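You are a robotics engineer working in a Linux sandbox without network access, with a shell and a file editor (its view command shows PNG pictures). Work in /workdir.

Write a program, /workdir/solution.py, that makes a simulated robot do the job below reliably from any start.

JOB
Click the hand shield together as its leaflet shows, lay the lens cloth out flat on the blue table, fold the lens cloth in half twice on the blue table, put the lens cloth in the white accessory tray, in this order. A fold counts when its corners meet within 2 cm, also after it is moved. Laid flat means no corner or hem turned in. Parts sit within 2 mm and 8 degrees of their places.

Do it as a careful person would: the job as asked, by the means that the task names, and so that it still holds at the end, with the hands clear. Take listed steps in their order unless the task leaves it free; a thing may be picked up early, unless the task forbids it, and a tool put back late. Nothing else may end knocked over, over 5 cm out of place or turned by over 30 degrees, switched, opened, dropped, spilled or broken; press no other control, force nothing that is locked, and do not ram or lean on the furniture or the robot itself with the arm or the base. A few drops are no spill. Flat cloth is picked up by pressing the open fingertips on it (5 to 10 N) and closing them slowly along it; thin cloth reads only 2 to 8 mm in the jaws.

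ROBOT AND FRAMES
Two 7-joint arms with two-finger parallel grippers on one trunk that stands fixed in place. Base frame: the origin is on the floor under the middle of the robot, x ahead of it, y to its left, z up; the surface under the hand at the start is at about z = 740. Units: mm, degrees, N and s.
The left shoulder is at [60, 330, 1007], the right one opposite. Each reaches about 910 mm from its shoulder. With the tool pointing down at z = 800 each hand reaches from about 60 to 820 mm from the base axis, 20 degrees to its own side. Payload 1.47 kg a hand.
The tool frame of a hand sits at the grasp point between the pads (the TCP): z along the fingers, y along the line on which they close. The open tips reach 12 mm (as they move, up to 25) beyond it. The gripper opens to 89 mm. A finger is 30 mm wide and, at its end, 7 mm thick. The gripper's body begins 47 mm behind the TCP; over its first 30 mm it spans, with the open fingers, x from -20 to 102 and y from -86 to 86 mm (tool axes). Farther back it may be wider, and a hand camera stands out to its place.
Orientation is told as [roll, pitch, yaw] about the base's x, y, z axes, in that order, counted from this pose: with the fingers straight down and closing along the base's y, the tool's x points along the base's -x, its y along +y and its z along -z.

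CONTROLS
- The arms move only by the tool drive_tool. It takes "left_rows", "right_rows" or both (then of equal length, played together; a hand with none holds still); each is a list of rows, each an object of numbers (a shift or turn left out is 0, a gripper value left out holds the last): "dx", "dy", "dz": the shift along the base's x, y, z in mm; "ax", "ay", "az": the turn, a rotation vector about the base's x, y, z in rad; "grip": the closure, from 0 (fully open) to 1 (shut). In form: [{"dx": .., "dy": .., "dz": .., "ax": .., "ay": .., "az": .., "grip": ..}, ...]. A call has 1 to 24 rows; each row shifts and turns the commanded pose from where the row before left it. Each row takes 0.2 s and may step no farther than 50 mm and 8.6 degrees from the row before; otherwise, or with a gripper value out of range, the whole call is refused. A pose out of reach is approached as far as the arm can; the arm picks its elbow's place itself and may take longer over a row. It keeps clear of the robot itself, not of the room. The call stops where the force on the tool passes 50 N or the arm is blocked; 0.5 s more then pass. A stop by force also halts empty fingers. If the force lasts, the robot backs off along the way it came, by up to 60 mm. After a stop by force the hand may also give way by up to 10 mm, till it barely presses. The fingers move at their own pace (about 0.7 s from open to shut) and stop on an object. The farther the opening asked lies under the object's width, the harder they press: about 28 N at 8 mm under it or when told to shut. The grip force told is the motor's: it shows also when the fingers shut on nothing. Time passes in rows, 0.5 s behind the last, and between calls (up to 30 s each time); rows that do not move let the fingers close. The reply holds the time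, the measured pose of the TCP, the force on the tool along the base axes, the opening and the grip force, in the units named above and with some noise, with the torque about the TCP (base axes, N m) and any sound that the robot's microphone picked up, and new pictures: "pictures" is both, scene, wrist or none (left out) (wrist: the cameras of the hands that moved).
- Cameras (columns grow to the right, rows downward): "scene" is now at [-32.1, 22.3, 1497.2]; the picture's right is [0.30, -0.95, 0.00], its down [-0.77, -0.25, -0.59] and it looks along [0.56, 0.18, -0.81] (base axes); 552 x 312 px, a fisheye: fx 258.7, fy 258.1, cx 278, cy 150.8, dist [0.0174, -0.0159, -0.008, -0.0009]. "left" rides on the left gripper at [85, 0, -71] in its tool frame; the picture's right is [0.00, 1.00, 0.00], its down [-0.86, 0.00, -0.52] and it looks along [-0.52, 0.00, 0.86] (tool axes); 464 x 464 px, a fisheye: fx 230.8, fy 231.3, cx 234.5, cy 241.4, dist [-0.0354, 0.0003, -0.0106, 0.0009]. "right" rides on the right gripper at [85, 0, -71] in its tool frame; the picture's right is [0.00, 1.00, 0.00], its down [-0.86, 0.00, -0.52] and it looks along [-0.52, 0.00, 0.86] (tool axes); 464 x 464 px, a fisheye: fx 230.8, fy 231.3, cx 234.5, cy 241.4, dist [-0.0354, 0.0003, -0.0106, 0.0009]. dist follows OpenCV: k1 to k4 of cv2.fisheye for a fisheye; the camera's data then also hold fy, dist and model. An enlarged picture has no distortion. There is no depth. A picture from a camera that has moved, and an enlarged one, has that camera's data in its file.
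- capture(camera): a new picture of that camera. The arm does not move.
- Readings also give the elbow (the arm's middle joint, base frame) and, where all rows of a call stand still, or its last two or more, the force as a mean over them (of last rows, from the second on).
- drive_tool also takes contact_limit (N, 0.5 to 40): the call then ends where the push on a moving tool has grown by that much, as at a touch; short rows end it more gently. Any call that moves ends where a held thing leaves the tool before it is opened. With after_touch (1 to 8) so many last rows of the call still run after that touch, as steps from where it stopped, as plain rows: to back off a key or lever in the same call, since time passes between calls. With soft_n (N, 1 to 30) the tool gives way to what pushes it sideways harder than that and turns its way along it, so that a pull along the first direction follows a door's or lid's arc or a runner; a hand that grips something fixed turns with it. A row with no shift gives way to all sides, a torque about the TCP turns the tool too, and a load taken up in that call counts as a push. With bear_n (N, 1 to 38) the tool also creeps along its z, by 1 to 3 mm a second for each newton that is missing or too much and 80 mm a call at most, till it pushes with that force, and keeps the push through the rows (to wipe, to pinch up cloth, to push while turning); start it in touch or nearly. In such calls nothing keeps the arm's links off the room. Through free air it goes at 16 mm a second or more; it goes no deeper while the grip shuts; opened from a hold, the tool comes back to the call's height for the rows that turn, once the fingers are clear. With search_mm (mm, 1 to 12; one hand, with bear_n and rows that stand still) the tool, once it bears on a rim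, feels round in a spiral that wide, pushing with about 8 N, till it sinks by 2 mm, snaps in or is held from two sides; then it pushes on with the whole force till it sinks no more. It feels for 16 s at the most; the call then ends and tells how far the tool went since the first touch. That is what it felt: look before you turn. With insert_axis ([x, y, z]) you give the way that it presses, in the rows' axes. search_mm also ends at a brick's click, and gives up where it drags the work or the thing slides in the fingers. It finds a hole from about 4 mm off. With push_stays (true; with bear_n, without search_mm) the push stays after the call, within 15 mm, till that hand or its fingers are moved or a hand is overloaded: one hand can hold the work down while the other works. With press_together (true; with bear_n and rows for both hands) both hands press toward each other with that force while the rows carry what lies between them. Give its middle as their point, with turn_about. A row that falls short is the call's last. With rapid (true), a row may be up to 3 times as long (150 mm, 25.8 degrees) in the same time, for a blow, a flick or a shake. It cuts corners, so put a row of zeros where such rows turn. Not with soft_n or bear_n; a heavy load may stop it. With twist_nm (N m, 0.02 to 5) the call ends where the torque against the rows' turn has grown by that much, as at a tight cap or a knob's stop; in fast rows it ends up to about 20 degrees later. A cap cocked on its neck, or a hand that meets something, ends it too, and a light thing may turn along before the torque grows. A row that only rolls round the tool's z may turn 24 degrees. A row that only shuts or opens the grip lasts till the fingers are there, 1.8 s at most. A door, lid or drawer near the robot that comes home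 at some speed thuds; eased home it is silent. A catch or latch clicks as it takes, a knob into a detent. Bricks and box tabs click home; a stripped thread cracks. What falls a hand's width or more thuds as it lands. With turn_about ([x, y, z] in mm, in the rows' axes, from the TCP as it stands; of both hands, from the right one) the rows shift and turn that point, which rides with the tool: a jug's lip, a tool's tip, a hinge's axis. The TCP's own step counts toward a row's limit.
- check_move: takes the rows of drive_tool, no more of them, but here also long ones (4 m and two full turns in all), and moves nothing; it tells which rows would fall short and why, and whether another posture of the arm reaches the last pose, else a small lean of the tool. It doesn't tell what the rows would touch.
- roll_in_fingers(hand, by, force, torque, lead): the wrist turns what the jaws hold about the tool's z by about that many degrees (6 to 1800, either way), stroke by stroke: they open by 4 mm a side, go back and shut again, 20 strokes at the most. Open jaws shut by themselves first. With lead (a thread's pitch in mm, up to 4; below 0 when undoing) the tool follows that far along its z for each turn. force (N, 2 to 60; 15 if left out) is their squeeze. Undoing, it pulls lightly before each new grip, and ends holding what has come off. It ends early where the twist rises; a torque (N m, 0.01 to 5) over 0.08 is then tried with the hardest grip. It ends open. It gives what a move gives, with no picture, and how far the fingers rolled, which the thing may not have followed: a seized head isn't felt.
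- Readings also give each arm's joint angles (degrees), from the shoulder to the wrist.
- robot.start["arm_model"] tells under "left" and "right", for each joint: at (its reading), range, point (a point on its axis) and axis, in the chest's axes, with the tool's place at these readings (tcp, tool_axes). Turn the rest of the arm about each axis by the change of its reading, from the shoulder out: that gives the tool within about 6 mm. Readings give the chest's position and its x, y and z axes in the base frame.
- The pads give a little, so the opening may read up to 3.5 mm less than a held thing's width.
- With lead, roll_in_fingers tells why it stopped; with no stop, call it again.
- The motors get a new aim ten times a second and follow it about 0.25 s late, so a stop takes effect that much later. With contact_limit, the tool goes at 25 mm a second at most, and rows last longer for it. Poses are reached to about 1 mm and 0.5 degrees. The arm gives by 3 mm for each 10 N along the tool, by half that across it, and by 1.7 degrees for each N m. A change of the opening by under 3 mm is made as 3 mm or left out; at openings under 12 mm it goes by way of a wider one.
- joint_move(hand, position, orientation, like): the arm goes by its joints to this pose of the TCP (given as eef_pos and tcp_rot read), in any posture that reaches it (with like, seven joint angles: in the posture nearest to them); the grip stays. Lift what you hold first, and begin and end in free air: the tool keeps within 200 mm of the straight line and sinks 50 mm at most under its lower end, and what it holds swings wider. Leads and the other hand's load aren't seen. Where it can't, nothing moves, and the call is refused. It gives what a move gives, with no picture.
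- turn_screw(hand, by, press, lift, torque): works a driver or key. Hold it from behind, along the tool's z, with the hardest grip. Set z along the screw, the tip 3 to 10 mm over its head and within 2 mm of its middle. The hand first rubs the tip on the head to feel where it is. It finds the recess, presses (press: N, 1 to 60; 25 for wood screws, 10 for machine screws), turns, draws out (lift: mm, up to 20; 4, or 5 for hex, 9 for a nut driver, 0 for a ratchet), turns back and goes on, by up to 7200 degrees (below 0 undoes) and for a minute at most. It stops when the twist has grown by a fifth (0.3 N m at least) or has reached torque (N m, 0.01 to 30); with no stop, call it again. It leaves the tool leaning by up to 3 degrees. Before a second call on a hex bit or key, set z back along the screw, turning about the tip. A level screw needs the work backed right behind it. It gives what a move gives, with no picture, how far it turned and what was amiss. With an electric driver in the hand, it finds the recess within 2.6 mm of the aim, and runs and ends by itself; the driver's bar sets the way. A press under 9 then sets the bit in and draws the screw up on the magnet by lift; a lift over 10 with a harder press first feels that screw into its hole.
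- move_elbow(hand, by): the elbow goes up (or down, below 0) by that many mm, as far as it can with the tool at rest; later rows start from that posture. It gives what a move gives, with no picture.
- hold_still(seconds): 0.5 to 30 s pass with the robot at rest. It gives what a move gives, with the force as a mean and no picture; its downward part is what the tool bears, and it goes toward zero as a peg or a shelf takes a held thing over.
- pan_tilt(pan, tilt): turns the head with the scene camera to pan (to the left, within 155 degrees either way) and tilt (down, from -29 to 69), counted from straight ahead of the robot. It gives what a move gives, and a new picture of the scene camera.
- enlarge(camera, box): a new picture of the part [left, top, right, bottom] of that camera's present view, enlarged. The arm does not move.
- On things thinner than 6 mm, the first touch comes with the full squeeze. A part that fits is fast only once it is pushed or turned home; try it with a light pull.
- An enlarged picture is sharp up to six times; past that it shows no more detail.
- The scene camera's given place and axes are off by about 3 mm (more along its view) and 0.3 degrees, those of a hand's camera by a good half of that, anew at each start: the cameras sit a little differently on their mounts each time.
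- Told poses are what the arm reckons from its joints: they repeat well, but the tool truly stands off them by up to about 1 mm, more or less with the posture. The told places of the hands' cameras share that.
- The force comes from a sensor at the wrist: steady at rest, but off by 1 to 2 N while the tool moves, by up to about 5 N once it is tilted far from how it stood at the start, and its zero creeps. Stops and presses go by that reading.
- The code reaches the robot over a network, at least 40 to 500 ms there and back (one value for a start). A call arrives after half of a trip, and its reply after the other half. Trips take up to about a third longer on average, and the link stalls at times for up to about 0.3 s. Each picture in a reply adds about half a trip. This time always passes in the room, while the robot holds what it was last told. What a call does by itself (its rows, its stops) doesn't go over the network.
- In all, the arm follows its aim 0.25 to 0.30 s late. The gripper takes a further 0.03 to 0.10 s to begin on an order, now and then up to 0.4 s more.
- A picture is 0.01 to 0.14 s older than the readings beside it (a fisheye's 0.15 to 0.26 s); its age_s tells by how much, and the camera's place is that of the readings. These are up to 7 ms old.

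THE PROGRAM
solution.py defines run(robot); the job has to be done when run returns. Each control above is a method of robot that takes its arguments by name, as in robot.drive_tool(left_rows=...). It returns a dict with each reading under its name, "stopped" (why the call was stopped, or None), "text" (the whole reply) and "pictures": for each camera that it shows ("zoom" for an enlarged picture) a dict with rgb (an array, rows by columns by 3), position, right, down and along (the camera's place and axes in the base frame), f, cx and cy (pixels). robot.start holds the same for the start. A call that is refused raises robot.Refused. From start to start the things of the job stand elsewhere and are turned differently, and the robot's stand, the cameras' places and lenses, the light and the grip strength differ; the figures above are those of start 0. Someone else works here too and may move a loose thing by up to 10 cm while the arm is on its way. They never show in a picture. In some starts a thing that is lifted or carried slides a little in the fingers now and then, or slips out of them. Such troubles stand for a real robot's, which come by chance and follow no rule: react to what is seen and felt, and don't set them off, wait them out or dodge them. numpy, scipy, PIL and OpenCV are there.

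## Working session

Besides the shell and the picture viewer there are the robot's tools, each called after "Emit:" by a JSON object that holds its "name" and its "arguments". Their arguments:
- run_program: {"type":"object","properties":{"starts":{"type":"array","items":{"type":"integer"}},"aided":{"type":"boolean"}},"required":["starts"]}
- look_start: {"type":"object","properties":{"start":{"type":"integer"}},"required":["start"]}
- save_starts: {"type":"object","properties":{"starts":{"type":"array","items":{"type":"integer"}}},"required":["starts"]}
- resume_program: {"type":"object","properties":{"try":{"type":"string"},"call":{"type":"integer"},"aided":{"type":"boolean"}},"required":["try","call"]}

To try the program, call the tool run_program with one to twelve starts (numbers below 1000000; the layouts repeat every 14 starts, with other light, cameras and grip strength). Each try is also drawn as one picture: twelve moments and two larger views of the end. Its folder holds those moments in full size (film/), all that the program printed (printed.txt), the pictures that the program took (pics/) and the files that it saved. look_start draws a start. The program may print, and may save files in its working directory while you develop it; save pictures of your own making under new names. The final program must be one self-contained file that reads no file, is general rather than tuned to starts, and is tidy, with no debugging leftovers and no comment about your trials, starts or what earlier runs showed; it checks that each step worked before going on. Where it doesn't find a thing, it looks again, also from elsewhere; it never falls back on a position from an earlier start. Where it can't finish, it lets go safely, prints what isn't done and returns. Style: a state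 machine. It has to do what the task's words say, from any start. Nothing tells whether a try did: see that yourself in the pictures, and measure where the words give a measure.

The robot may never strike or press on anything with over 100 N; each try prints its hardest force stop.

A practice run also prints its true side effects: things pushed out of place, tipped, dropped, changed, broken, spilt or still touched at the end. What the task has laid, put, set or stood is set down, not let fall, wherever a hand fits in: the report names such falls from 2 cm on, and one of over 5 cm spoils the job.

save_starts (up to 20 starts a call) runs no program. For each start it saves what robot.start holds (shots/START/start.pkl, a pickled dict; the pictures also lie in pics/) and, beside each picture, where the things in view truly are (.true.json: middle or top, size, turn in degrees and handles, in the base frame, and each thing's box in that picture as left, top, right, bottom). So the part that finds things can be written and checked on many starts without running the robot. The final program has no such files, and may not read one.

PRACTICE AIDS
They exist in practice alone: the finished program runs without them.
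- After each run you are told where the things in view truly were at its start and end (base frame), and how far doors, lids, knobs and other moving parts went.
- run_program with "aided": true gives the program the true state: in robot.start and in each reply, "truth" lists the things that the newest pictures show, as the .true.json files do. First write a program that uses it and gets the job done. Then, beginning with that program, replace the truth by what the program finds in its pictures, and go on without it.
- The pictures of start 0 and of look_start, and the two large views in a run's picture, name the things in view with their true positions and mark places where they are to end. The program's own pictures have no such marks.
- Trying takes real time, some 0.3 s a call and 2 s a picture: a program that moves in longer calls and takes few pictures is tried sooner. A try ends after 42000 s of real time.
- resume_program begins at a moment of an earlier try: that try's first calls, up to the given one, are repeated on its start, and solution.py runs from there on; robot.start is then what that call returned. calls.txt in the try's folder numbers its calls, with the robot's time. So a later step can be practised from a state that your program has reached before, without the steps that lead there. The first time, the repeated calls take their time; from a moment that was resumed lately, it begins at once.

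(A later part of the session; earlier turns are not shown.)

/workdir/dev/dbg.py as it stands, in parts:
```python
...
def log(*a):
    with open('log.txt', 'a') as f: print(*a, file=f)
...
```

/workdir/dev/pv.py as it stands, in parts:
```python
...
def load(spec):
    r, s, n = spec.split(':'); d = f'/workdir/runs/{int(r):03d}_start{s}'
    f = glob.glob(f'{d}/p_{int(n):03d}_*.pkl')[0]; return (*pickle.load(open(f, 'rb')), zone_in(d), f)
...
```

```bash
cd /workdir/dev; cat fx.py; echo ------; cat dbg.py; echo; echo -----; cat t31.py; echo ----; cat tray.py
```

```text
# fold experiments on resumed runs
class Lab:
    def __init__(self, robot, folder, ids=None):
        self.job = resumed(robot, folder); self.rig, self.cloth = self.job.rig, self.job.cloth; self.ids = ids
        if ids is None:
            self.rig.drive({self.rig.left: STILL[:1]}); k = true_k(self.rig); c = k[:, :2].mean(0)
            self.ids = [int(np.argmax((k[:, :2] - c) @ heading(a))) for a in (-135, 135, -45, 45)]
    def say(self, tag, *more, still=True):
        if still: self.rig.drive({self.rig.left: STILL[:1]})
        k = true_k(self.rig)[self.ids] - np.r_[self.cloth.zone.origin, 740]
        print(tag, 't%.0f' % self.rig.last['t'], str(k.round().astype(int).tolist()).replace(', ', ','), 'all %.0f' % max(length(a - b) for a in k for b in k), *more); return k
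    def size(self):
        c = self.cloth; return '' if c.corners is None else '%s %s' % (np.round(measures(c.corners)), np.round(c.shape.misfit(c.corners)))
    def fold1(self):
        c = self.cloth; c.survey(); c.fold_once(); c.survey(); self.strip()
    def strip(self):
        c = self.cloth; k = self.k = self.say('strip', self.size(), still=False) if False else self.say('strip', self.size())
        U = unit(c.corners[3] - c.corners[0]); A = np.array([U, -across(U)]); print('   L-T', np.round(A @ (k[2] - k[0])[:2]), np.round(A @ (k[3] - k[1])[:2]))
    def fold2(self, oL=40, lean=-12, inset=5, force=8, du=0, oR=40, even=True, again=(), lay=True, always=False, push=0, push_force=5):
        cloth, rig = self.cloth, self.rig; R, L = rig.right, rig.left
        a, b = cloth.shape.middles(cloth.corners)
        line, way = unit(b - a), bearing(b - a); a, b = a + du * across(line), b + du * across(line)
        pr, over = footing(R, a + max(14, cloth.zone(0, 60)[1] - a[1]) * line, way + 180, 47), footing(L, b, way + 180, 3)
        follow({R: 2 * [shifted(pr, dz=110)], L: [shifted(over, dz=130), shifted(over, dz=30)]}, opening=40)
        L.drive(STILL[:1])
        hem = hem_near(L.look(square(b, 30, TABLE)), b, line)
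        if push:
            settle({L: footing(L, hem - 18 * line, way + 180, -12)}, 40); press({L: 3 * [{}]}, push_force)
            press({L: L.rows(L.aim - at(push * line, 0), speed=30) + [{}]}, push_force)
            follow({L: [shifted(stance_of(L), dz=15), shifted(over, dz=30)]}); self.strip()
            hem = hem_near(L.look(square(b, 30, TABLE)), hem, line)
        pl = footing(L, hem - inset * line, way + 180, lean)
        if (oR, oL) != (40, 40): rig.drive({R: R.rows(opening=oR), L: L.rows(opening=oL)})
        follow({R: [poised(pr, oR, 28), poised(pr, oR)], L: [poised(pl, oL, 28), poised(pl, oL)]})
        press_evenly([R, L], force) if even else press({R: 3 * [{}], L: 3 * [{}]}, force)
        with suppress(Slip):
            if oL > 50: press({R: STILL, L: [{'grip': grip_for(36)}, {}]}, force); L.move(L.aim + (4.5 if oL > 60 else 2.2) * UP)
            shut([R, L]); rig.drive({arm: arm.rows(arm.aim + 12 * UP, count=2) for arm in (R, L)})
        R.sync(); L.sync(); k = self.say('pinched', R.opening, L.opening); U = across(line); m = (k - self.k)[:, :2] @ U
        print('   T in %.0f %.0f  L in %.0f %.0f' % (m[0], -m[1], m[2], -m[3]))
        for n, o in enumerate(again):
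            if L.opening > 2.75 and not (always and n == 0): break
            with suppress(Slip):
                follow({R: [shifted(stance_of(R), dz=-8 if n == 0 else 0)], L: [poised(pl, o, 5)]})
                L.drive(L.rows(opening=o)); press_evenly([L], force); shut([L]); L.move(L.aim + 12 * UP)
            L.sync(); m = (self.say('again', R.opening, L.opening) - self.k)[:, :2] @ U
            print('   T in %.0f %.0f  L in %.0f %.0f' % (m[0], -m[1], m[2], -m[3]))
        grip = cloth.hang(way, 55)
        cloth.both([cloth.crease(grip, 130, 55, 26), cloth.crease(grip, 178, 55, 11)], 110); self.say('laid')
        if not lay: return
        let_go(rig.arms); cloth.clear_right(); cloth.survey(); self.say('packet', self.size())
    def corner(self, in_tray=False):
        c = self.cloth.open_corner(in_tray); self.say('corner', 'scatter %.1f curl %.1f' % (c.scatter, c.curl), 'top', np.round(c.top - self.cloth.zone.origin), 'lower', [np.round(p - self.cloth.zone.origin).tolist() for p in c.lower]); return c
def tall(lab, oL=80, last=9, rise=3.5, inset=8, du=0, lean=-12, oR=40, shots=True, finish=True, final=0):
    cloth, rig = lab.cloth, lab.rig; R, L = rig.right, rig.left
    a, b = cloth.shape.middles(cloth.corners); line, way = unit(b - a), bearing(b - a); U = across(line); k0 = lab.k; a, b = a + du * U, b + du * U
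    pr, over = footing(R, a + max(14, cloth.zone(0, 60)[1] - a[1]) * line, way + 180, 47), footing(L, b, way + 180, 3)
    follow({R: 2 * [shifted(pr, dz=110)], L: [shifted(over, dz=130), shifted(over, dz=30)]}, opening=40); L.drive(STILL[:1])
    hem = hem_near(L.look(square(b, 30, TABLE)), b, line); pl = footing(L, hem - inset * line, way + 180, lean)
    def shot(tag):
        if shots: L.look(np.r_[square(hem, 36, TABLE), square(hem, 20, TABLE + 35)])
        k = true_k(rig)[lab.ids] - np.r_[cloth.zone.origin, 740]; m = (k - k0)[:, :2] @ U
        print(tag, 'w %.1f/%.0f %.1f/%.0f' % (R.opening, R.reading('grasp_force'), L.opening, L.reading('grasp_force')), 'T in %.0f %.0f  L in %.0f %.0f' % (m[0], -m[1], m[2], -m[3]), 'F', L.force, 'z %.1f t%.1f' % (L.position[2] - TABLE, rig.last['t']))
    rig.drive({R: R.rows(opening=oR), L: L.rows(opening=oL)})
    follow({R: [poised(pr, oR, 28), poised(pr, oR)], L: [poised(pl, oL, 28), poised(pl, oL)]}); press_evenly([R, L], 8); shot('down')
    level = L.aim[2] + (poised(pl, 36)[2] - poised(pl, oL)[2])
    with suppress(Slip):
        press({R: STILL, L: [{'grip': grip_for(36)}, {}]}, 8); shot(36); L.move(at(L.aim, max(L.aim[2], level - 2)))
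        rig.drive({R: [{'grip': 1.0}, {}], L: [{'grip': grip_for(last)}, {}]}); shot(last)
        L.move(L.aim + rise * UP); L.drive([{'grip': grip_for(final)}, {}]); shot('shut')
        rig.drive({arm: arm.rows(arm.aim + 25 * UP, count=2) + STILL[:1] for arm in (R, L)}); shot('up')
    R.sync(); L.sync(); grip = cloth.hang(way, 55)
    cloth.both([cloth.crease(grip, 130, 55, 26), cloth.crease(grip, 178, 55, 11)], 110); lab.say('laid', R.opening, L.opening)
    if finish: let_go(rig.arms); lab.say('packet')
------
# ---- development only
import os, pickle
def log(*a):
    with open('log.txt', 'a') as f: print(*a, file=f)
def keep(name, obj):
    pickle.dump(obj, open(name + '.pkl', 'wb'))
def truth(o, name):
    for t in o.get('truth') or []:
        if t['name'] == name: return t
_note = Rig.note
def _n(self, r):
    _note(self, r)
    s = 't%.1f' % r.get('t', -1)
    for a in self.arms:
        k = np.r_[a.position * 8, a.opening, a.axes.ravel() * 50, a.force]
        if np.abs(getattr(a, '_k', 1e9) - k).max() > 1.5:
            a._k = k
            s += f" {a.name[0]} {a.reading('eef_pos')} {a.reading('tcp_rot')} F{a.reading('wrist_force')} T{a.reading('torque')} w{a.opening}/{a.reading('grasp_force')} J{[int(j) for j in a.reading('joint angles')]}".replace(', ', ',')
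    known = ('t:', 'left_', 'right_', 'chest', 'head', 'pictures', 'left joints', 'right joints', 'stops so')
    extra = [l for l in r.get('text', '').split('\n') if not l.startswith(known)]
    log(s, str(r.get('stopped') or '')[:70], ' | '.join(l[:200] for l in extra if l != r.get('stopped')))
    return r
Rig.note = _n
SEEN = {'n': 0, 'truth': None}
def _cap(self, camera):
    r = self.robot.capture(camera=camera); SEEN['truth'] = r.get('truth'); return r['pictures'][camera]
def _enl(self, camera, box):
    r = self.robot.enlarge(camera=camera, box=box); SEEN['truth'] = r.get('truth'); return r['pictures']['zoom']
Rig.capture, Rig.enlarge = _cap, _enl
_look = Arm.look
def _l(self, points=None):
    import inspect
    pic = _look(self, points); SEEN['n'] += 1
    names = [f.function for f in inspect.stack()[1:3]]; tag = '%03d_%s' % (SEEN['n'], names[1] if names[0] in ('look_down', 'see', 'look_over') else names[0])
    keep('p_' + tag, (pic, self.position, self.axes, self.opening, SEEN['truth']))
    log('  pic', tag, *[f"{t['name'].split()[1]}{t['centre']}y{t['yaw']}t{t['tilt']}".replace('.0', '').replace(', ', ',') for t in SEEN['truth'] or [] if any(k in t['name'] for k in ('glass', 'shield'))] if LOG_PARTS else [cloth_line(SEEN['truth'])])
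    return pic
Arm.look = _l
LOG_PARTS = True
_fit = Model.fit
def _f(self, pic, pose, free=(0, 1, 5), reaches=(8, 4, 2, 1.5), front=np.inf):
    import inspect
    p, s = _fit(self, pic, pose, free, reaches, front)
    if inspect.stack()[1].function != 'locate':
        d = pose.inverse() @ p; log('    fit', self.name, np.round(p.origin, 1), 'yaw %.1f' % p.yaw, 'moved', np.round(d.origin, 2), np.round(np.degrees(rotvec(d.axes)), 1), 'share %.2f' % s)
    return p, s
Model.fit = _f
_loc = Model.locate
def _lc(self, pic, *guess):
    p, s = _loc(self, pic, *guess); log('    locate', self.name, np.round(p(self.size * UP / 2), 1), 'yaw %.1f tilt %.1f share %.2f' % (p.yaw, p.tilt, s)); return p, s
Model.locate = _lc
def cloth_line(T):
    t = next((t for t in T or [] if t['name'] == 'lens cloth'), None)
    if not t: return ''
    k = np.array(t['own_corners']); k = (k - np.r_[SEEN.get('o', (0, 0)), 740]).round().astype(int)
    D = lambda i, j: length(k[i] - k[j])
    return 'cloth %s top %d open %.2f pairs %d %d | %d %d all %d' % (str(k.tolist()).replace(', ', ','), t['top_z'] - 740, t['lies_open'], D(0, 1), D(2, 3), D(1, 2), D(3, 0), max(D(i, j) for i in range(4) for j in range(i)))
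def ct(rig, tag):
    log('  ct', tag, cloth_line(rig.last.get('truth')))
def peek(rig, tag, xy, h=150):
    pic = SEEN.get('scene') or rig.capture('scene'); SEEN['scene'] = pic
    rig.enlarge('scene', box_round(pic, np.r_[square(xy, 180, TABLE), square(xy, 160, TABLE + h)])); log('  peek', tag, cloth_line(SEEN['truth']))
import traceback
def _wrap_method(cls, name, after=None):
    f = getattr(cls, name)
    def g(self, *a, **k):
        r = f(self, *a, **k); after(self, r, *a, **k); return r
    setattr(cls, name, g)
def _shape_line(self, r):
    s = '  shape t%.0f area %.2f' % (self.rig.last['t'], self.shape.area / SIDE ** 2)
    if self.corners is not None:
        s += ' rect %s size %s misfit %s' % (str(np.round(self.corners - self.zone.origin).astype(int).tolist()).replace(', ', ','), np.round(measures(self.corners)), np.round(self.shape.misfit(self.corners)))
    log(s)
_wrap_method(Cloth, 'survey', _shape_line)
_wrap_method(Cloth, 'stretch', lambda s, r: log('  stretch', round(s.span), round(r)))
for _m in ('trail', 'comb', 'hang', 'stow'):
    _wrap_method(Cloth, _m, (lambda m: lambda s, r, *a, **k: ct(s.rig, m))(_m))
def _zone(self, r, *a):
    SEEN['o'] = self.origin; log('zone', self.origin)
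_wrap_method(Zone, '__init__', _zone)
_pinch, _rub, _shut = pinch, rub, shut
def pinch(places, opening):
    r = _pinch(places, opening); log('  pinch', opening, *['%s%s=%.1f/%.0f' % (a.name[0], np.round(p[:2] - SEEN.get('o', 0)).astype(int), a.opening, a.reading('grasp_force')) for a, p in places.items()]); return r
def shut(arms):
    t = arms[0].rig.last['t']; _shut(arms); log('  shut %.1fs' % (arms[0].rig.last['t'] - t), *['%s=%.1f/%.0f' % (a.name[0], a.opening, a.reading('grasp_force')) for a in arms])
def rub(arm, place, shift, spin):
    log('  rub', np.round(place[:2] - SEEN['o']), np.round(shift), round(spin)); return _rub(arm, place, shift, spin)
_press, _evenly = press, press_evenly
def press_evenly(arms, force):
    global press
    air = {a: (a.force, a.torque) for a in arms}; hist = {a: [] for a in arms}
    def spy(plan, force):
        _press(plan, force)
        for a in arms:
            F, side = a.force - air[a][0], unit(at(a.axes[:, 1], 0))
            hist[a].append('%.0f/%.0fN' % (((TABLE - a.position[2]) * (F @ side) - (a.torque - air[a][1]) @ np.cross(UP, side)) / max(F[2], 4), F[2]))
    press = spy
    try: _evenly(arms, force)
    finally: press = _press
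    log('  even', *[a.name[0] + ' ' + ' '.join(h) for a, h in hist.items()])
def _state(name):
    f = getattr(Job, name)
    def g(self):
        global LOG_PARTS
        LOG_PARTS = name.upper() in SHIELD_STATES
        log('==', name.upper(), 't%.0f' % self.rig.last['t'])
        try: return f(self)
        except (Trouble, self.rig.robot.Refused) as e:
            log('!!', str(e)[:150]); raise
        except Exception as e:
            log('!! CRASH', traceback.format_exc()); raise Trouble('crash')
    setattr(Job, name, g)
for _s in State:
    if _s is not State.DONE: _state(_s.name.lower())
def corner_shot(cloth, k, off):
    L, c = cloth.left, cloth.corners[k]; axes = tool(270)
    L.travel(at(c + off, TABLE + 150) - axes @ CAMERA_IN_TOOL, axes); L.look(square(c - 0.25 * np.array(off), 38, TABLE))
_cal = calibrate
def calibrate(arm):
    _cal(arm); log('calib', arm.name, np.round(arm.eye - CAMERA_IN_TOOL, 1), np.round(arm.gains, 2))

-----
import sys; YAW = sys.argv[2]; sys.argv = [sys.argv[0], sys.argv[1], 'none']
src = open('/workdir/dev/t21.py').read().replace("S.gather = S._gather; S.Cloth.quartered = S._quartered", "")
src = src[:src.index("    step('round'")] + '''
    only = []
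    class Lb: pass
    lab = Lb(); lab.cloth, lab.rig, lab.k, lab.say = C, rig, None, (lambda *a, **k: None)
    S.true_k = lambda rig: None; S.truth = lambda *a: {'top_z': 0}
    step('face', sq(160, 100, 300, 148, 7), lambda: S.fold2(lab, shots=False))
'''
exec(src)
----
# ---------------------------------------------------------------- the tray and the free part of the table

def unblue(rgb):
    r, _, b = shades(rgb)
    return np.minimum(r - b, 0)


def blue(rgb):
    r, g, b = shades(rgb)
    return (b > 1.25 * r + 4) & (b > g)


def white(rgb):
    high, low = shades(rgb).max(0), shades(rgb).min(0)
    return (high - low < 0.2 * high) & (high > 90)


TRAY = Model("white tray", unblue, [slab(220, 220, 0, 30)])


class Zone:
    """The free part of the table: u counts from a finger's width inside its front edge, v from the left edge of the board."""

    def __init__(self, arm, shell):
        guess = shell.mean(0)[:2] + [-234, 114]
        for offset in ((140, 170), (110, 110), (150, 240)):
            plan = Plan(look_over(arm, guess + offset, 350), guess + [130, 120], 250, TABLE, 2.0)
            free = biggest(ndimage.binary_opening((blue(plan.rgb) | yellow(plan.rgb)) & plan.seen, iterations=2))
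            if free.sum() * plan.step ** 2 > 70000:
                front = np.median(plan.x[free.argmax(0), 0][free.sum(0) > 100])
                beside = free.any(1) & (np.abs(plan.x[:, 0] - front - 200) < 140)
                edge_y = np.percentile(plan.y[0, free.argmax(1)][beside], 60)
                self.origin = np.array([front + 7, max(edge_y - 2, shell[:, 1].max() + 5)])
                if length(self.origin - guess) < 130:
                    return
        raise Trouble("the free part of the table is not in sight")

    def __call__(self, u, v, height=None):
        return self.origin + [u, v] if height is None else at(self.origin + [u, v], TABLE + height)


class Tray:
    """The tray stands close to the cloth, so it is slid aside by its rim while the cloth is spread."""

    def __init__(self, rig, zone):
        self.arm, self.zone = rig.left, zone
        self.home = self.pose = None
        self.aside = level(zone(130, 512), TABLE, 0)

    def find(self):
        """Measure where the tray stands, and give the picture."""
        guess = self.zone(190, 440) if self.pose is None else self.pose.origin[:2]
        for offset in ((0, -40), (-40, 40), (20, -130)):
            pic = look_over(self.arm, guess + offset, 330)
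            plan = Plan(pic, self.zone(230, 450), (228, 260), TABLE + 22, 2.0)
            off_leaflet = (plan.x < self.zone(375, 0)[0]) | (plan.y > self.zone(0, 330)[1])
            mask = biggest(ndimage.binary_opening(white(plan.rgb) & plan.seen & off_leaflet))
            if hull(mask).sum() * plan.step ** 2 > 30000:
                corners = oblong(plan, mask)
                rough = level(corners.mean(0), TABLE, wrap(bearing(corners[1] - corners[0]), 90))
                pose, share = TRAY.fit(pic, rough, reaches=(14, 8, 6))
                if share > 0.6:
                    self.pose = pose
                    return pic
        raise Trouble("the tray is not in sight")

    def stands_at(self, goal):
        return length(self.pose.origin - goal.origin) < 12 and abs(wrap(self.pose.yaw - goal.yaw, 90)) < 7

    def slide_to(self, goal):
        """Take the tray by its right rim and slide it until it is seen to stand at the goal."""
        arm = self.arm
        for _ in range(4):
            self.find()
            if self.stands_at(goal):
                self.home = self.home or self.pose
                return
            grasp, release = (Pose(pose([0, -107.5, 38]), tool(pose.yaw + 180)) for pose in (self.pose, goal))
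            arm.travel(grasp.origin + 90 * UP, grasp.axes, 36)
            arm.move(grasp.origin + 32 * UP)
            if not arm.feel(grasp.origin, 6.0):
                arm.move(opening=0)
            if 1.5 < arm.opening < 15:
                self.home = self.home or self.pose
                arm.move(release.origin, release.axes, speed=120)
                self.pose = goal
            arm.drive(arm.rows(opening=30) + arm.rows(arm.aim + 85 * UP))
        raise Trouble("the tray does not slide to its place")

    def distance(self, points):
        """How far points lie outside the tray's rim, or inside it if below zero."""
        return np.abs((points - self.pose.origin[:2]) @ self.pose.axes[:2, :2]).max(-1) - TRAY.size[0] / 2
```

```bash
cd /workdir/dev; cat t21.py; echo ----; cat pv.py; ls ../runs/064_start148/; grep -v '^t[0-9]' ../runs/064_start148/log.txt; cat ../runs/064_start148/printed.txt
```

```text
import sys, pickle; sys.path.insert(0,'/workdir'); sys.path.insert(0,'/workdir/dev')
import fake; from fake import *
S.gather = S._gather; S.Cloth.quartered = S._quartered
POLY = {}
def _plan(self, pic, centre, half, z, step=1.0):
    self.pic, self.z, self.step = pic, z, step; half = np.broadcast_to(half, 2); self.origin = np.asarray(centre[:2], float) - half
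    i, j = np.mgrid[:int(2 * half[0] / step) + 1, :int(2 * half[1] / step) + 1]
    self.x, self.y = self.origin[0] + i * step, self.origin[1] + j * step; self.seen = np.ones(i.shape, bool)
    self.rgb = np.zeros(i.shape + (3,), np.uint8); self.rgb[:] = (90, 140, 210)
    cv2.fillPoly(self.rgb, [np.round(self.cell(np.array(POLY['p'], float) + POLY['o'])).astype(np.int32)], (230, 200, 60)); self.rgb += np.random.randint(0, 3, self.rgb.shape).astype(np.uint8)
S.Plan.__init__ = _plan
S.hem_near = lambda pic, p, w: p
S.Tray.find = lambda self: S.look_over(self.arm, self.pose.origin[:2] + [0, -40], 330)
def sq(u, v, d, w, a): return [np.array([u, v]) + i * d / 2 * heading(a) + j * w / 2 * heading(a + 90) for i, j in ((-1, -1), (-1, 1), (1, 1), (1, -1))]
only = sys.argv[2:]
for k in map(int, sys.argv[1].split(',')):
    f = Fake(k); f.grip = 2.0; f.o = np.r_[ZONES[k], 740]; rig = S.Rig(f); rig.note(f.reply()); rig.left.sync(); rig.right.sync()
    z = S.Zone.__new__(S.Zone); z.origin = POLY['o'] = S.SEEN['o'] = np.array(ZONES[k], float); T = S.Tray(rig, z); C = S.Cloth(rig, z, T)
    print('==== layout', k); rig.right.park()
    def step(name, poly, fn):
        if only and name not in only: return
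        print('--', name)
        if poly is not None: POLY['p'] = poly; f.quiet = True; C.survey(); f.quiet = False
        fn()
    T.pose = level(z(265, 400), 740, -20); f.quiet = bool(only); T.slide_to(T.aside); f.quiet = False
    step('round', sq(140, 130, 90, 180, 10), lambda: (C.trail(False, None), POLY.update(p=[(25, 45), (150, 40), (260, 100), (130, 120)]), rig.left.move(rig.left.aim + [130, 100, 90]), C.take_tail(),
         POLY.update(p=[(300, 25), (300, 280), (60, 160)]), C.take_next_corner(), C.spread()))
    for comb in (False,):
        step('lay', sq(170, 160, 250, 280, -8), lambda: C.lay_back(comb))
    step('slide', sq(115, 180, 226, 290, 5), lambda: (print(C.spread_out, C.overhangs, C.placed), C.slide()))
    step('turn', sq(165, 175, 290, 265, 0), C.turn_round)
    step('fold1', sq(168, 182, 293, 293, 3), lambda: (print(C.flat, C.placed), C.fold_once()))
    def tidy(t): C.open_corner(t)
    step('tidy', sq(123, 95, 150, 152, 0), lambda: tidy(False))
    def intray(): POLY['p'] = sq(130, 512, 150, 152, 0); C.corners = np.array(POLY['p']) + POLY['o']; tidy(True)
    step('intray', None, intray)
    POLY['bare'] = [0, 6]; step('fold2', sq(160, 100, 300, 148, 7), lambda: (print(C.halved), C.fold_again()))
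    step('stow', sq(123, 95, 150, 152, 0), lambda: (C.stow(), T.slide_to(level(z(265, 460), 740, 20))))
----
# plan views of saved looks: pv.py cols half step  run:start:picnum[@u,v] ...
import sys, glob, pickle, re; sys.path[:0] = ['/workdir', '/workdir/dev']
import solution as S; S.log = lambda *a: None
from solution import *
from PIL import Image
np.set_printoptions(suppress=True, precision=1, linewidth=200)
def zone_in(d):
    for l in open(d + '/log.txt'):
        if l.startswith('zone'): return np.array([float(x) for x in re.findall(r'[-\d.]+', l)])
    k = int(d.split('start')[-1]) % 14
    return np.array((320, 322.5) if k in (0, 2, 3, 6, 9, 10) else (370, 122.5) if k in (7, 11) else (370, 172.5))
def load(spec):
    r, s, n = spec.split(':'); d = f'/workdir/runs/{int(r):03d}_start{s}'
    f = glob.glob(f'{d}/p_{int(n):03d}_*.pkl')[0]; return (*pickle.load(open(f, 'rb')), zone_in(d), f)
def corners_of(T):
    t = next((t for t in T or [] if t['name'] == 'lens cloth'), None)
    return None if t is None else np.array(t['own_corners'])
def view(spec, half, step, mark=True):
    spec, _, c = spec.partition('@'); pic, pos, axes, op, T, o, f = load(spec)
    if c == 'raw': im = cv2.resize(pic['rgb'], (int(2 * half / step) + 1,) * 2); P = None
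    else:
        c = o + [float(x) for x in c.split(',')] if c else on_plane(pic, np.array(pic['rgb'].shape[1::-1]) / 2, TABLE)[:2] if pic.get('model') != 'fisheye' else o + [160, 170]
        P = Plan(pic, c, half, TABLE + 2, step); im = P.rgb.copy()
    K = corners_of(T)
    if mark and K is not None and P:
        for i, k in enumerate(K):
            q = P.cell(on_plane(pic, project(pic, k), TABLE + 2)).astype(int); cv2.circle(im, tuple(map(int, q)), 2, [(255, 0, 0), (0, 160, 0), (0, 0, 255), (200, 0, 200)][i], -1)
    if P: im = np.ascontiguousarray(im[::-1, ::-1])
    cv2.putText(im, spec, (3, 14), 0, 0.45, (0, 0, 0), 1); return im
def tile(ims, cols):
    h, w = max(i.shape[0] for i in ims), max(i.shape[1] for i in ims); out = np.zeros((-(-len(ims) // cols) * h, cols * w, 3), np.uint8)
    for n, im in enumerate(ims): out[n // cols * h:n // cols * h + im.shape[0], n % cols * w:n % cols * w + im.shape[1]] = im
    Image.fromarray(out).save('/workdir/pics/m.png')
if __name__ == '__main__':
    tile([view(s, float(sys.argv[2]), float(sys.argv[3])) for s in sys.argv[4:]], int(sys.argv[1]))
calls.txt
film
film.png
log.txt
p_001_survey.pkl
p_002_look.pkl
p_003_look.pkl
p_004_look.pkl
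p_005_look.pkl
p_006_slay.pkl
p_007_slay.pkl
p_008_slay.pkl
p_009_slay.pkl
p_010_slay.pkl
pics
printed.txt
solution.py
zone [371.84445589 171.9091014 ]
  pic 001_survey cloth [[297,196,18],[6,178,1],[1,175,1],[294,206,1]] top 18 open 0.51 pairs 292 294 | 5 19 all 297
  shape t251 area 0.49 rect [[16,32],[0,179],[298,210],[314,63]] size [300. 148.   6.] misfit [10.  3.  3.]
  even l -7/11N -22/9N -19/7N
  pic 002_look cloth [[261,178,18],[-29,183,-5],[-32,180,-9],[259,188,1]] top 18 open 0.50 pairs 290 291 | 5 19 all 294
  pic 003_look cloth [[261,178,18],[-29,183,-5],[-32,180,-9],[259,188,1]] top 18 open 0.50 pairs 290 291 | 5 19 all 294
  pic 004_look cloth [[261,178,18],[-29,180,16],[-34,177,13],[259,188,1]] top 18 open 0.51 pairs 290 293 | 6 19 all 295
  shut 1.4s r=1.9/28 l=1.9/28
  pic 005_look cloth [[261,178,18],[-29,177,15],[-33,175,11],[258,188,1]] top 22 open 0.49 pairs 290 291 | 6 19 all 294
  pic 006_slay cloth [[30,180,1],[203,182,108],[197,180,105],[30,174,11]] top 110 open 0.36 pairs 203 191 | 7 11 all 203
  pic 007_slay cloth [[30,180,1],[105,181,107],[98,180,105],[29,174,11]] top 110 open 0.28 pairs 129 116 | 7 11 all 129
  pic 008_slay cloth [[30,180,1],[105,181,107],[98,180,105],[29,174,11]] top 110 open 0.28 pairs 129 116 | 7 11 all 129
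  pic 009_slay cloth [[30,180,1],[45,182,26],[39,180,23],[28,174,6]] top 28 open 0.26 pairs 29 21 | 7 8 all 29
  pic 010_slay cloth [[29,179,1],[43,186,2],[39,184,1],[28,173,3]] top 16 open 0.27 pairs 15 15 | 4 6 all 19
strip t252 [[6,178,1],[297,196,18],[1,175,1],[294,206,1]] all 297 [300. 148.   6.] [10.  3.  3.]
   L-T [-5. -2.] [-2. 10.]
overhang t264 [[-29,183,-5],[261,178,18],[-32,180,-9],[259,188,1]] all 294
out t269 [[-29,183,-5],[261,178,18],[-32,180,-9],[259,188,1]] all 294 [ 0.4  0.2 -0.4] [-3.3  0.5 -1. ]
in t273 [[-29,183,-5],[261,178,18],[-32,180,-9],[259,188,1]] all 294 [ 0.4  0.2 -0.6] [-2.7  0.5 -0.9]
up t276 [[-29,180,16],[261,178,18],[-34,177,13],[259,188,1]] all 295 [ 0.   0.1 -0.4] [-7.1  0.1 -3. ]
shut t279 [[-29,177,15],[261,178,18],[-33,175,11],[258,188,1]] all 294 1.9 1.9
hung t284 [[-51,181,292],[-12,169,22],[-57,180,289],[-57,160,19]] all 274 1.9 1.9
dragged t289 [[203,182,108],[30,180,1],[197,180,105],[30,174,11]] all 203
turned t293 [[105,181,107],[30,180,1],[98,180,105],[29,174,11]] all 130
laid t296 [[45,182,26],[30,180,1],[39,180,23],[28,174,6]] all 29 [ 0.3  2.  -0.4] [-2.6 -1.3 -0.4]
packet t299 [[43,186,2],[29,179,1],[39,184,1],[28,173,3]] all 20 top 16.0
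```

```bash
cd /workdir/dev; sed -n '/^class Rig/,$p' core.py | head -230; grep -n "^class \|^def \|    def " vis.py
```

```text
class Rig:
    """The robot with its two arms and its latest readings."""

    def __init__(self, robot):
        self.robot, self.last, self.snapped = robot, robot.start, False
        self.arms = self.left, self.right = Arm(self, "left"), Arm(self, "right")

    def note(self, reply):
        self.last = {**self.last, **reply}
        self.snapped |= "snap" in reply["text"]
        return reply

    def call(self, arms, control, **arguments):
        """Use a control that moves these arms."""
        try:
            return self.note(getattr(self.robot, control)(**arguments))
        except self.robot.Refused as refusal:
            for arm in arms:
                arm.sync()
            raise Trouble(str(refusal)) from refusal

    def drive(self, plan, **options):
        """Play rows for one or both arms. Any stop but an expected touch is a Trouble."""
        count = max(len(rows) for rows in plan.values())
        plan = {arm: rows + [{}] * (count - len(rows)) for arm, rows in plan.items()}
        for first in range(0, count, 24):
            part = {f"{arm.name}_rows": rows[first:first + 24] for arm, rows in plan.items()}
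            reply = self.call(plan, "drive_tool", **part, **options)
            if reply["stopped"]:
                break
        for arm in plan:
            if reply["stopped"] or "bear_n" in options or length(arm.aim - arm.position) > 12 + length(arm.force):
                arm.sync()
        if reply["stopped"] and not ("contact_limit" in options and "changed by" in reply["stopped"]):
            raise (Slip if "left the tool" in reply["stopped"] else Trouble)(reply["stopped"])
        return reply

    def capture(self, camera):
        return self.robot.capture(camera=camera)["pictures"][camera]

    def enlarge(self, camera, box):
        return self.robot.enlarge(camera=camera, box=box)["pictures"]["zoom"]


3:def shades(rgb):
7:def cyan(rgb):
12:def green(rgb):
17:def amber(rgb):
23:def not_red(rgb):
28:def dull(rgb):
33:def black(rgb):
37:def red(rgb):
42:def colours(pic, points):
48:def biggest(mask):
53:def hull(mask):
59:def oblong(plan, mask):
64:def block(x, y, z, bevel=0.0):
71:def slab(long, wide, low, high):
75:def edge(a, b, outward, spacing=1.5):
82:def edge_marks(pic, image, edges, pose, reach):
95:def align(views, edges_of, pose, free, reaches, least=3.0):
97:    def moved(values):
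102:    def misses(values):
119:class Model:
122:    def __init__(self, name, shade, blocks, gap=0.0, glow=0.0):
126:    def edges(self, pic, pose):
130:        def flatten(points):
144:    def fit(self, pic, pose, free=(0, 1, 5), reaches=(8, 4, 2, 1.5), front=np.inf):
146:        def edges_of(view, trial):
152:    def stances(self, guess):
156:    def locate(self, pic, *guesses):
174:    def guesses(self, plan, allowed, count=3):
202:class GripModel(Model):
205:    def stances(self, guess):
214:def calibrate(arm):
```

```bash
cd /workdir/dev; sed -n '/^class Arm/,/^class Rig/p' core.py; sed -n '/^class Plan/,/^class Trouble\|^class Kin\|^class Arm/p' core.py | head -50; python3 dev/pv.py 2>/dev/null; cd /workdir; python3 dev/pv.py 3 60 0.3 64:148:7@raw 64:148:8@raw 64:148:10@raw 64:148:7@40,180 64:148:8@40,50 64:148:10@40,170
```

```text
class Arm:
    """One arm with its camera. It keeps track of the commanded pose, from which drive_tool's rows count."""

    def __init__(self, rig, name):
        start = rig.robot.start
        self.rig, self.name, self.side = rig, name, 1 if name == "left" else -1
        self.model = Kinematics(start["arm_model"][name], np.array(start["chest position"]), start["chest axes"])
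        self.lens, self.eye, self.gains = None, CAMERA_IN_TOOL, np.ones(3)
        self.sync()

    def reading(self, key):
        return self.rig.last[f"{self.name}_{key}"]

    @property
    def position(self):
        return np.array(self.reading("eef_pos"), float)

    @property
    def axes(self):
        return Rotation.from_euler("xyz", self.reading("tcp_rot"), degrees=True).as_matrix() @ DOWN

    @property
    def pose(self):
        return Pose(self.position, self.axes)

    @property
    def joints(self):
        return np.radians(self.reading("joint angles"))

    @property
    def opening(self):
        return float(self.reading("grip_width"))

    @property
    def force(self):
        return np.array(self.reading("wrist_force"), float)

    @property
    def torque(self):
        return 1000 * np.array(self.reading("torque"), float)

    def holds(self, width):
        return abs(self.opening - width) < 4.5 and self.reading("grasp_force") > 6

    @property
    def loaded(self):
        return self.opening > 15 and self.reading("grasp_force") > 6

    def sync(self):
        self.aim, self.aim_axes = self.position, self.axes

    def rows(self, position=None, axes=None, opening=None, speed=240.0, count=None):
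        """Rows for a straight move from the commanded pose, which is moved on to its end."""
        position = self.aim if position is None else np.asarray(position, float)
        axes = self.aim_axes if axes is None else axes
        shift, spin = position - self.aim, rotvec(axes @ self.aim_axes.T)
        count = count or max(1, math.ceil(length(shift) / (0.2 * speed)), math.ceil(length(spin) / 0.145))
        row = dict(zip(("dx", "dy", "dz", "ax", "ay", "az"), map(float, np.r_[shift, spin] / count)))
        if opening is not None:
            row["grip"] = grip_for(opening)
        self.aim, self.aim_axes = position.copy(), axes
        return [dict(row) for _ in range(count)]

    def drive(self, rows, **options):
        return self.rig.drive({self: rows}, **options)

    def move(self, position=None, axes=None, opening=None, speed=240.0, **options):
        return self.drive(self.rows(position, axes, opening, speed), **options)

    def home_in(self, goal):
        """Correct the command until the readings show the goal, along the tool's x."""
        for _ in range(3):
            way = goal.axes[:, 0]
            miss = (goal.origin - self.position) @ way
            if abs(miss) < 0.6:
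                return
            self.drive(self.rows(self.aim + 0.7 * miss * way) + STILL)

    def feel(self, position, limit=4.0):
        """Move slowly; tells whether the tool touched something on the way."""
        return bool(self.move(position, speed=25, contact_limit=limit)["stopped"])

    def travel(self, position, axes, opening=None):
        """Go through free air to a pose, by the joints where a straight move would wind up the wrist."""
        position = np.asarray(position, float)
        goal = self.model.posture(position, axes)
        if goal is None:
            raise Trouble(f"the {self.name} hand does not reach {np.round(position)}")
        if np.abs(goal - self.joints)[[2, 4]].max() > 1.2 or not self.passable(position, axes):
            self.move(at(self.aim, max(self.aim[2], 910)))
            self.aim, self.aim_axes = at(position, max(position[2], 910)), axes
            self.rig.call([self], "joint_move", hand=self.name, position=self.aim.tolist(),
                          orientation=angles_of(axes), like=np.degrees(goal).tolist())
            self.sync()
        self.drive(self.rows(position, axes, opening) + STILL)

    def passable(self, position, axes):
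        """Whether the joints keep off their limits on the straight way to a pose."""
        joints, spin = self.joints, rotvec(axes @ self.aim_axes.T)
        count = max(1, math.ceil(length(position - self.aim) / 120), math.ceil(length(spin) / 0.5))
        for s in np.arange(1, count + 1) / count:
            joints = self.model.solve(self.aim + s * (position - self.aim),
                                      Rotation.from_rotvec(s * spin).as_matrix() @ self.aim_axes, joints)
            if joints is None or self.model.margin(joints) < 3:
                return False
        return True

    def park(self):
        self.travel([330, 480 * self.side, 1020], tool(180))

    def look(self, points=None):
        """A picture of the hand's camera, enlarged round the points if there are any."""
        if points is None:
            pic = self.rig.capture(self.name)
        else:
            pic = self.rig.enlarge(self.name, box_round(mounted(self.lens, self.pose), points))
        return dict(pic, position=self.pose(self.eye), rgb=np.minimum(pic["rgb"] * self.gains, 255).astype(np.uint8))


class Rig:
class Plan:
    """A picture redrawn on a level plane as seen from above: rows run along x, columns along y."""

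    def __init__(self, pic, centre, half, z, step=1.0):
        self.pic, self.z, self.step = pic, z, step
        half = np.broadcast_to(half, 2)
        self.origin = np.asarray(centre[:2], float) - half
        i, j = np.mgrid[:int(2 * half[0] / step) + 1, :int(2 * half[1] / step) + 1]
        self.x, self.y = self.origin[0] + i * step, self.origin[1] + j * step
        pixels = project(pic, np.dstack([self.x, self.y, np.full(i.shape, z)])).astype(np.float32)
        height, width = pic["rgb"].shape[:2]
        self.seen = (pixels >= 0).all(2) & (pixels[..., 0] <= width - 1) & (pixels[..., 1] <= height - 1)
        self.rgb = cv2.remap(np.ascontiguousarray(pic["rgb"]), pixels[..., 0], pixels[..., 1], cv2.INTER_LINEAR)

    def place(self, cells):
        """Base x, y of (column, row) cells."""
        return self.origin + np.asarray(cells, float)[..., ::-1] * self.step

    def cell(self, xy):
        return ((np.asarray(xy, float)[..., :2] - self.origin) / self.step)[..., ::-1]


# ---------------------------------------------------------------- arms

class Kinematics:
```

View /workdir/pics/m.png

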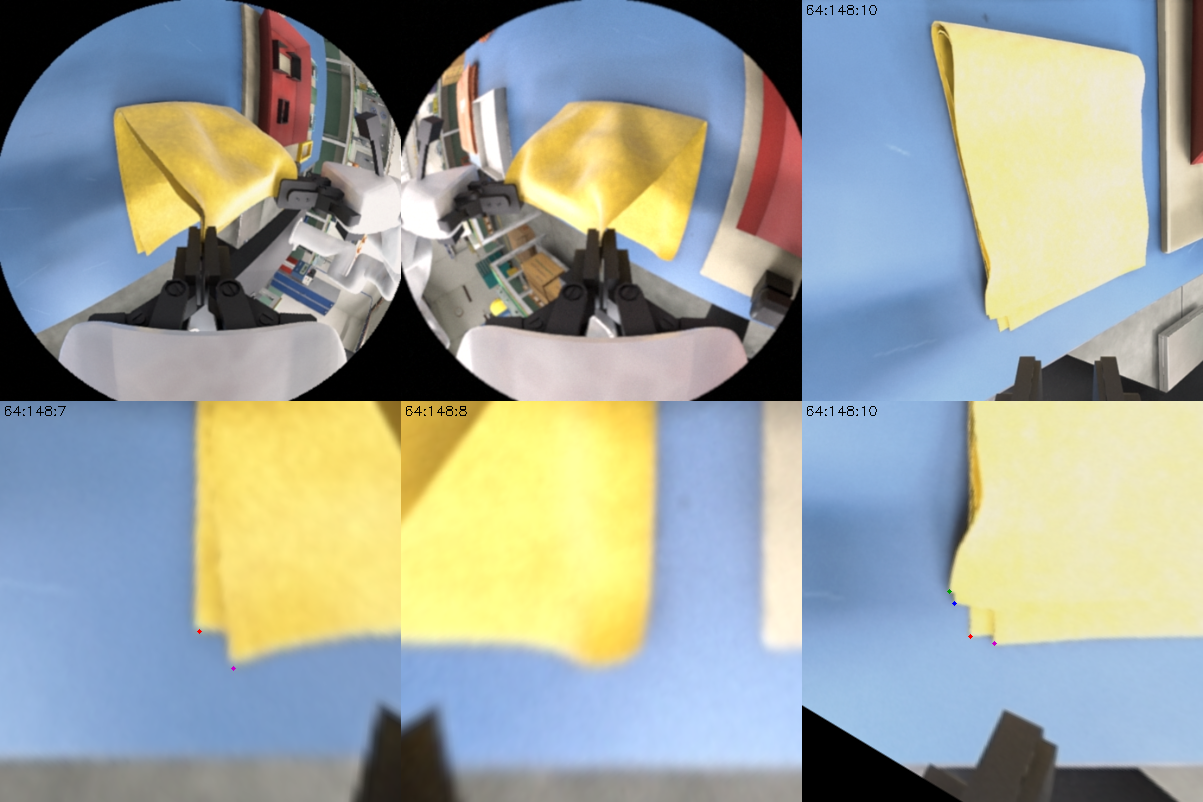

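```bash
cd /workdir; grep -h '^zone' runs/059_start*/log.txt; cat dev/fake.py | head -90; python3 - <<'E'
import glob,pickle,sys
sys.path[:0]=['/workdir','/workdir/dev']
import numpy as np
for d in sorted(glob.glob('/workdir/runs/059_start*')):
    o=[l for l in open(d+'/log.txt') if l.startswith('zone')][0]
    import re
    o=np.array([float(x) for x in re.findall(r'[-\d.]+',o)])
    got={}
    for f in sorted(glob.glob(d+'/p_*.pkl')):
        T=pickle.load(open(f,'rb'))[4]
        for t in T or []:
            got[t['name']]=t
    print(d[-8:],[ (n.split()[-1], np.round(np.array(t['centre'])-np.r_[o,740]).astype(int).tolist(), t.get('size'), round(t.get('yaw',0)), t.get('top_z',740)-740) for n,t in got.items() if 'shield' in n])
E
```

```text
zone [320.54640844 321.27662573]
zone [366.3437238  122.18573688]
zone [372.63649423 172.93977105]
zone [320.13961944 320.35505667]
zone [320.66075777 320.80276611]
zone [369.98273464 121.10845788]
zone [369.41353017 172.45853578]
zone [368.4779669  170.84037115]
zone [319.03794651 322.16746768]
zone [368.74221797 171.26412226]
zone [319.5780305  319.95713717]
zone [321.10855    320.80597758]
import sys, pickle; sys.path.insert(0,'/workdir'); sys.path.insert(0,'/workdir/dev')
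import numpy as np, solution as S, clear
from core import *
S.log = lambda *a: None; S.peek = lambda *a, **k: None; S.ct = S.peek; S.Arm.look = S.peek; S.Rig.note = S._note
class Fake:
    """Kinematic stand-in: reports reach, joint margins and clearance between the arms."""
    class Refused(Exception): pass
    def __init__(self, k, grip=4.2):
        self.start = pickle.load(open(f'/workdir/shots/{k}/start.pkl', 'rb')); self.s = dict(self.start); self.grip = grip
        self.m = {h: Kinematics(self.start['arm_model'][h], np.array(self.start['chest position']), self.start['chest axes']) for h in ('left', 'right')}
        self.J = {h: np.radians(self.start[h + '_joint angles']) for h in self.m}; self.pose = {h: self.m[h].forward(self.J[h])[:2] for h in self.m}; self.t = 0; self.quiet = False
    def reply(self):
        for h in self.m:
            self.s[h + '_eef_pos'] = list(self.pose[h][0]); self.s[h + '_tcp_rot'] = angles_of(self.pose[h][1]); self.s[h + '_joint angles'] = list(np.degrees(self.J[h]))
        return dict(self.s, stopped=None, text='')
    def joint_move(self, hand, position, orientation, like=None):
        R = Rotation.from_euler('xyz', orientation, degrees=True).as_matrix() @ DOWN
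        self.pose[hand] = np.array(position), R; self.J[hand] = self.m[hand].posture(*self.pose[hand]); self.t += 3
        print('  joint_move', hand, np.round(position)); return self.reply()
    def drive_tool(self, left_rows=None, right_rows=None, **o):
        rows = {h: r for h, r in (('left', left_rows), ('right', right_rows)) if r}; worst = {h: 999 for h in rows}; g = (999,); low = {h: 999 for h in rows}
        for i in range(len(next(iter(rows.values())))):
            self.t += .2
            for h, r in rows.items():
                r = r[i]; d = np.array([r.get(k, 0) for k in ('dx', 'dy', 'dz', 'ax', 'ay', 'az')], float)
                assert length(d[:3]) <= 50 and length(d[3:]) <= .1501, d
                P, R = self.pose[h]; self.pose[h] = P + d[:3], Rotation.from_rotvec(d[3:]).as_matrix() @ R
                if 'grip' in r: self.s[h + '_grasp_force'] = 28; self.s[h + '_grip_width'] = max(self.grip, 88.8 * (1 - r['grip']))
                seed = self.J[h].copy(); seed[2] *= .7; j = self.m[h].solve(*self.pose[h], seed)
                if j is None: worst[h] = -999
                else: self.J[h] = j; worst[h] = min(worst[h], self.m[h].margin(j))
            g = min(g, clear.gap(self.m['left'], self.J['left'], self.m['right'], self.J['right']) + (str(np.round(self.pose['right'][0] - self.o).astype(int)),))
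        if 'bear_n' in o:
            for h in rows:
                P, R = self.pose[h]; self.pose[h] = P - UP * (P[2] + 25 * R[2, 2] - 13 * abs(R[2, 0]) - 740), R
        self.t += .7
        if not self.quiet and 'bear_n' not in o: print('  t%.0f' % self.t, ' '.join('%s %s lean %d margin %d J%s' % (h[0], np.round(self.pose[h][0] + 25 * self.pose[h][1][:, 2] - self.o).astype(int), np.degrees(np.arccos(min(1, -self.pose[h][1][2, 2]))), worst[h], np.degrees(self.J[h])[[2, 4, 5, 6]].astype(int)) for h in rows), 'gap', g)
        return self.reply()
ZONES = {0: (320, 322.5), 1: (370, 172.5), 7: (370, 122.5)}
def make_old(k):
    f = Fake(k); f.o = np.r_[ZONES[k], 740]; rig = S.Rig(f); rig.note(f.reply()); rig.left.sync(); rig.right.sync()
    return f, rig, S.Cloth(rig, S.Zone(ZONES[k]))
start160 [('grip', [141, -112, 34], [28.0, 110.0, 42.0], -90, 0), ('shield', [229, -113, 26], [204.0, 257.0, 32.0], -90, 0), ('leaflet', [496, 67, 133], [420.0, 193.0, 265.0], -90, 0)]
start161 [('grip', [144, -118, 34], [28.0, 110.0, 42.0], -88, 0), ('shield', [232, -116, 26], [204.0, 257.0, 32.0], -89, 0), ('leaflet', [519, 48, 133], [420.0, 193.0, 265.0], -81, 0)]
start162 [('grip', [138, -116, 34], [28.0, 110.0, 42.0], -91, 0), ('shield', [226, -117, 26], [204.0, 257.0, 32.0], -91, 0), ('leaflet', [500, 59, 133], [420.0, 193.0, 265.0], -88, 0)]
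start163 [('grip', [137, -113, 34], [28.0, 110.0, 42.0], -90, 0), ('shield', [225, -113, 26], [204.0, 257.0, 32.0], -90, 0), ('leaflet', [525, 156, 133], [420.0, 193.0, 265.0], -97, 0)]
start164 [('grip', [137, -111, 34], [28.0, 110.0, 42.0], -90, 0), ('shield', [225, -111, 26], [204.0, 257.0, 32.0], -91, 0), ('leaflet', [482, 81, 133], [420.0, 193.0, 265.0], -91, 0)]
start165 [('grip', [138, -115, 34], [28.0, 110.0, 42.0], -91, 0), ('shield', [226, -116, 26], [204.0, 257.0, 32.0], -91, 0), ('leaflet', [512, 123, 133], [420.0, 193.0, 265.0], -96, 0)]
start166 [('grip', [140, -116, 34], [28.0, 110.0, 42.0], -91, 0), ('shield', [228, -117, 26], [204.0, 257.0, 32.0], -91, 0), ('leaflet', [520, 91, 133], [420.0, 193.0, 265.0], -96, 0)]
start167 [('grip', [140, -119, 34], [28.0, 110.0, 42.0], -89, 0), ('shield', [229, -117, 26], [204.0, 257.0, 32.0], -89, 0), ('leaflet', [534, 71, 133], [420.0, 193.0, 265.0], -92, 0)]
start168 [('grip', [141, -110, 34], [28.0, 110.0, 42.0], -90, 0), ('shield', [229, -111, 26], [204.0, 257.0, 32.0], -91, 0), ('leaflet', [514, 105, 133], [420.0, 193.0, 265.0], -97, 0)]
start169 [('grip', [139, -117, 34], [28.0, 110.0, 42.0], -91, 0), ('shield', [228, -118, 26], [204.0, 257.0, 32.0], -91, 0), ('leaflet', [489, 110, 133], [420.0, 193.0, 265.0], -88, 0)]
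start170 [('grip', [137, -110, 34], [28.0, 110.0, 42.0], -90, 0), ('shield', [226, -110, 26], [204.0, 257.0, 32.0], -90, 0), ('leaflet', [495, 136, 133], [420.0, 193.0, 265.0], -87, 0)]
start171 [('grip', [137, -113, 34], [28.0, 110.0, 42.0], -90, 0), ('shield', [226, -113, 26], [204.0, 257.0, 32.0], -90, 0), ('leaflet', [500, 118, 133], [420.0, 193.0, 265.0], -86, 0)]
```

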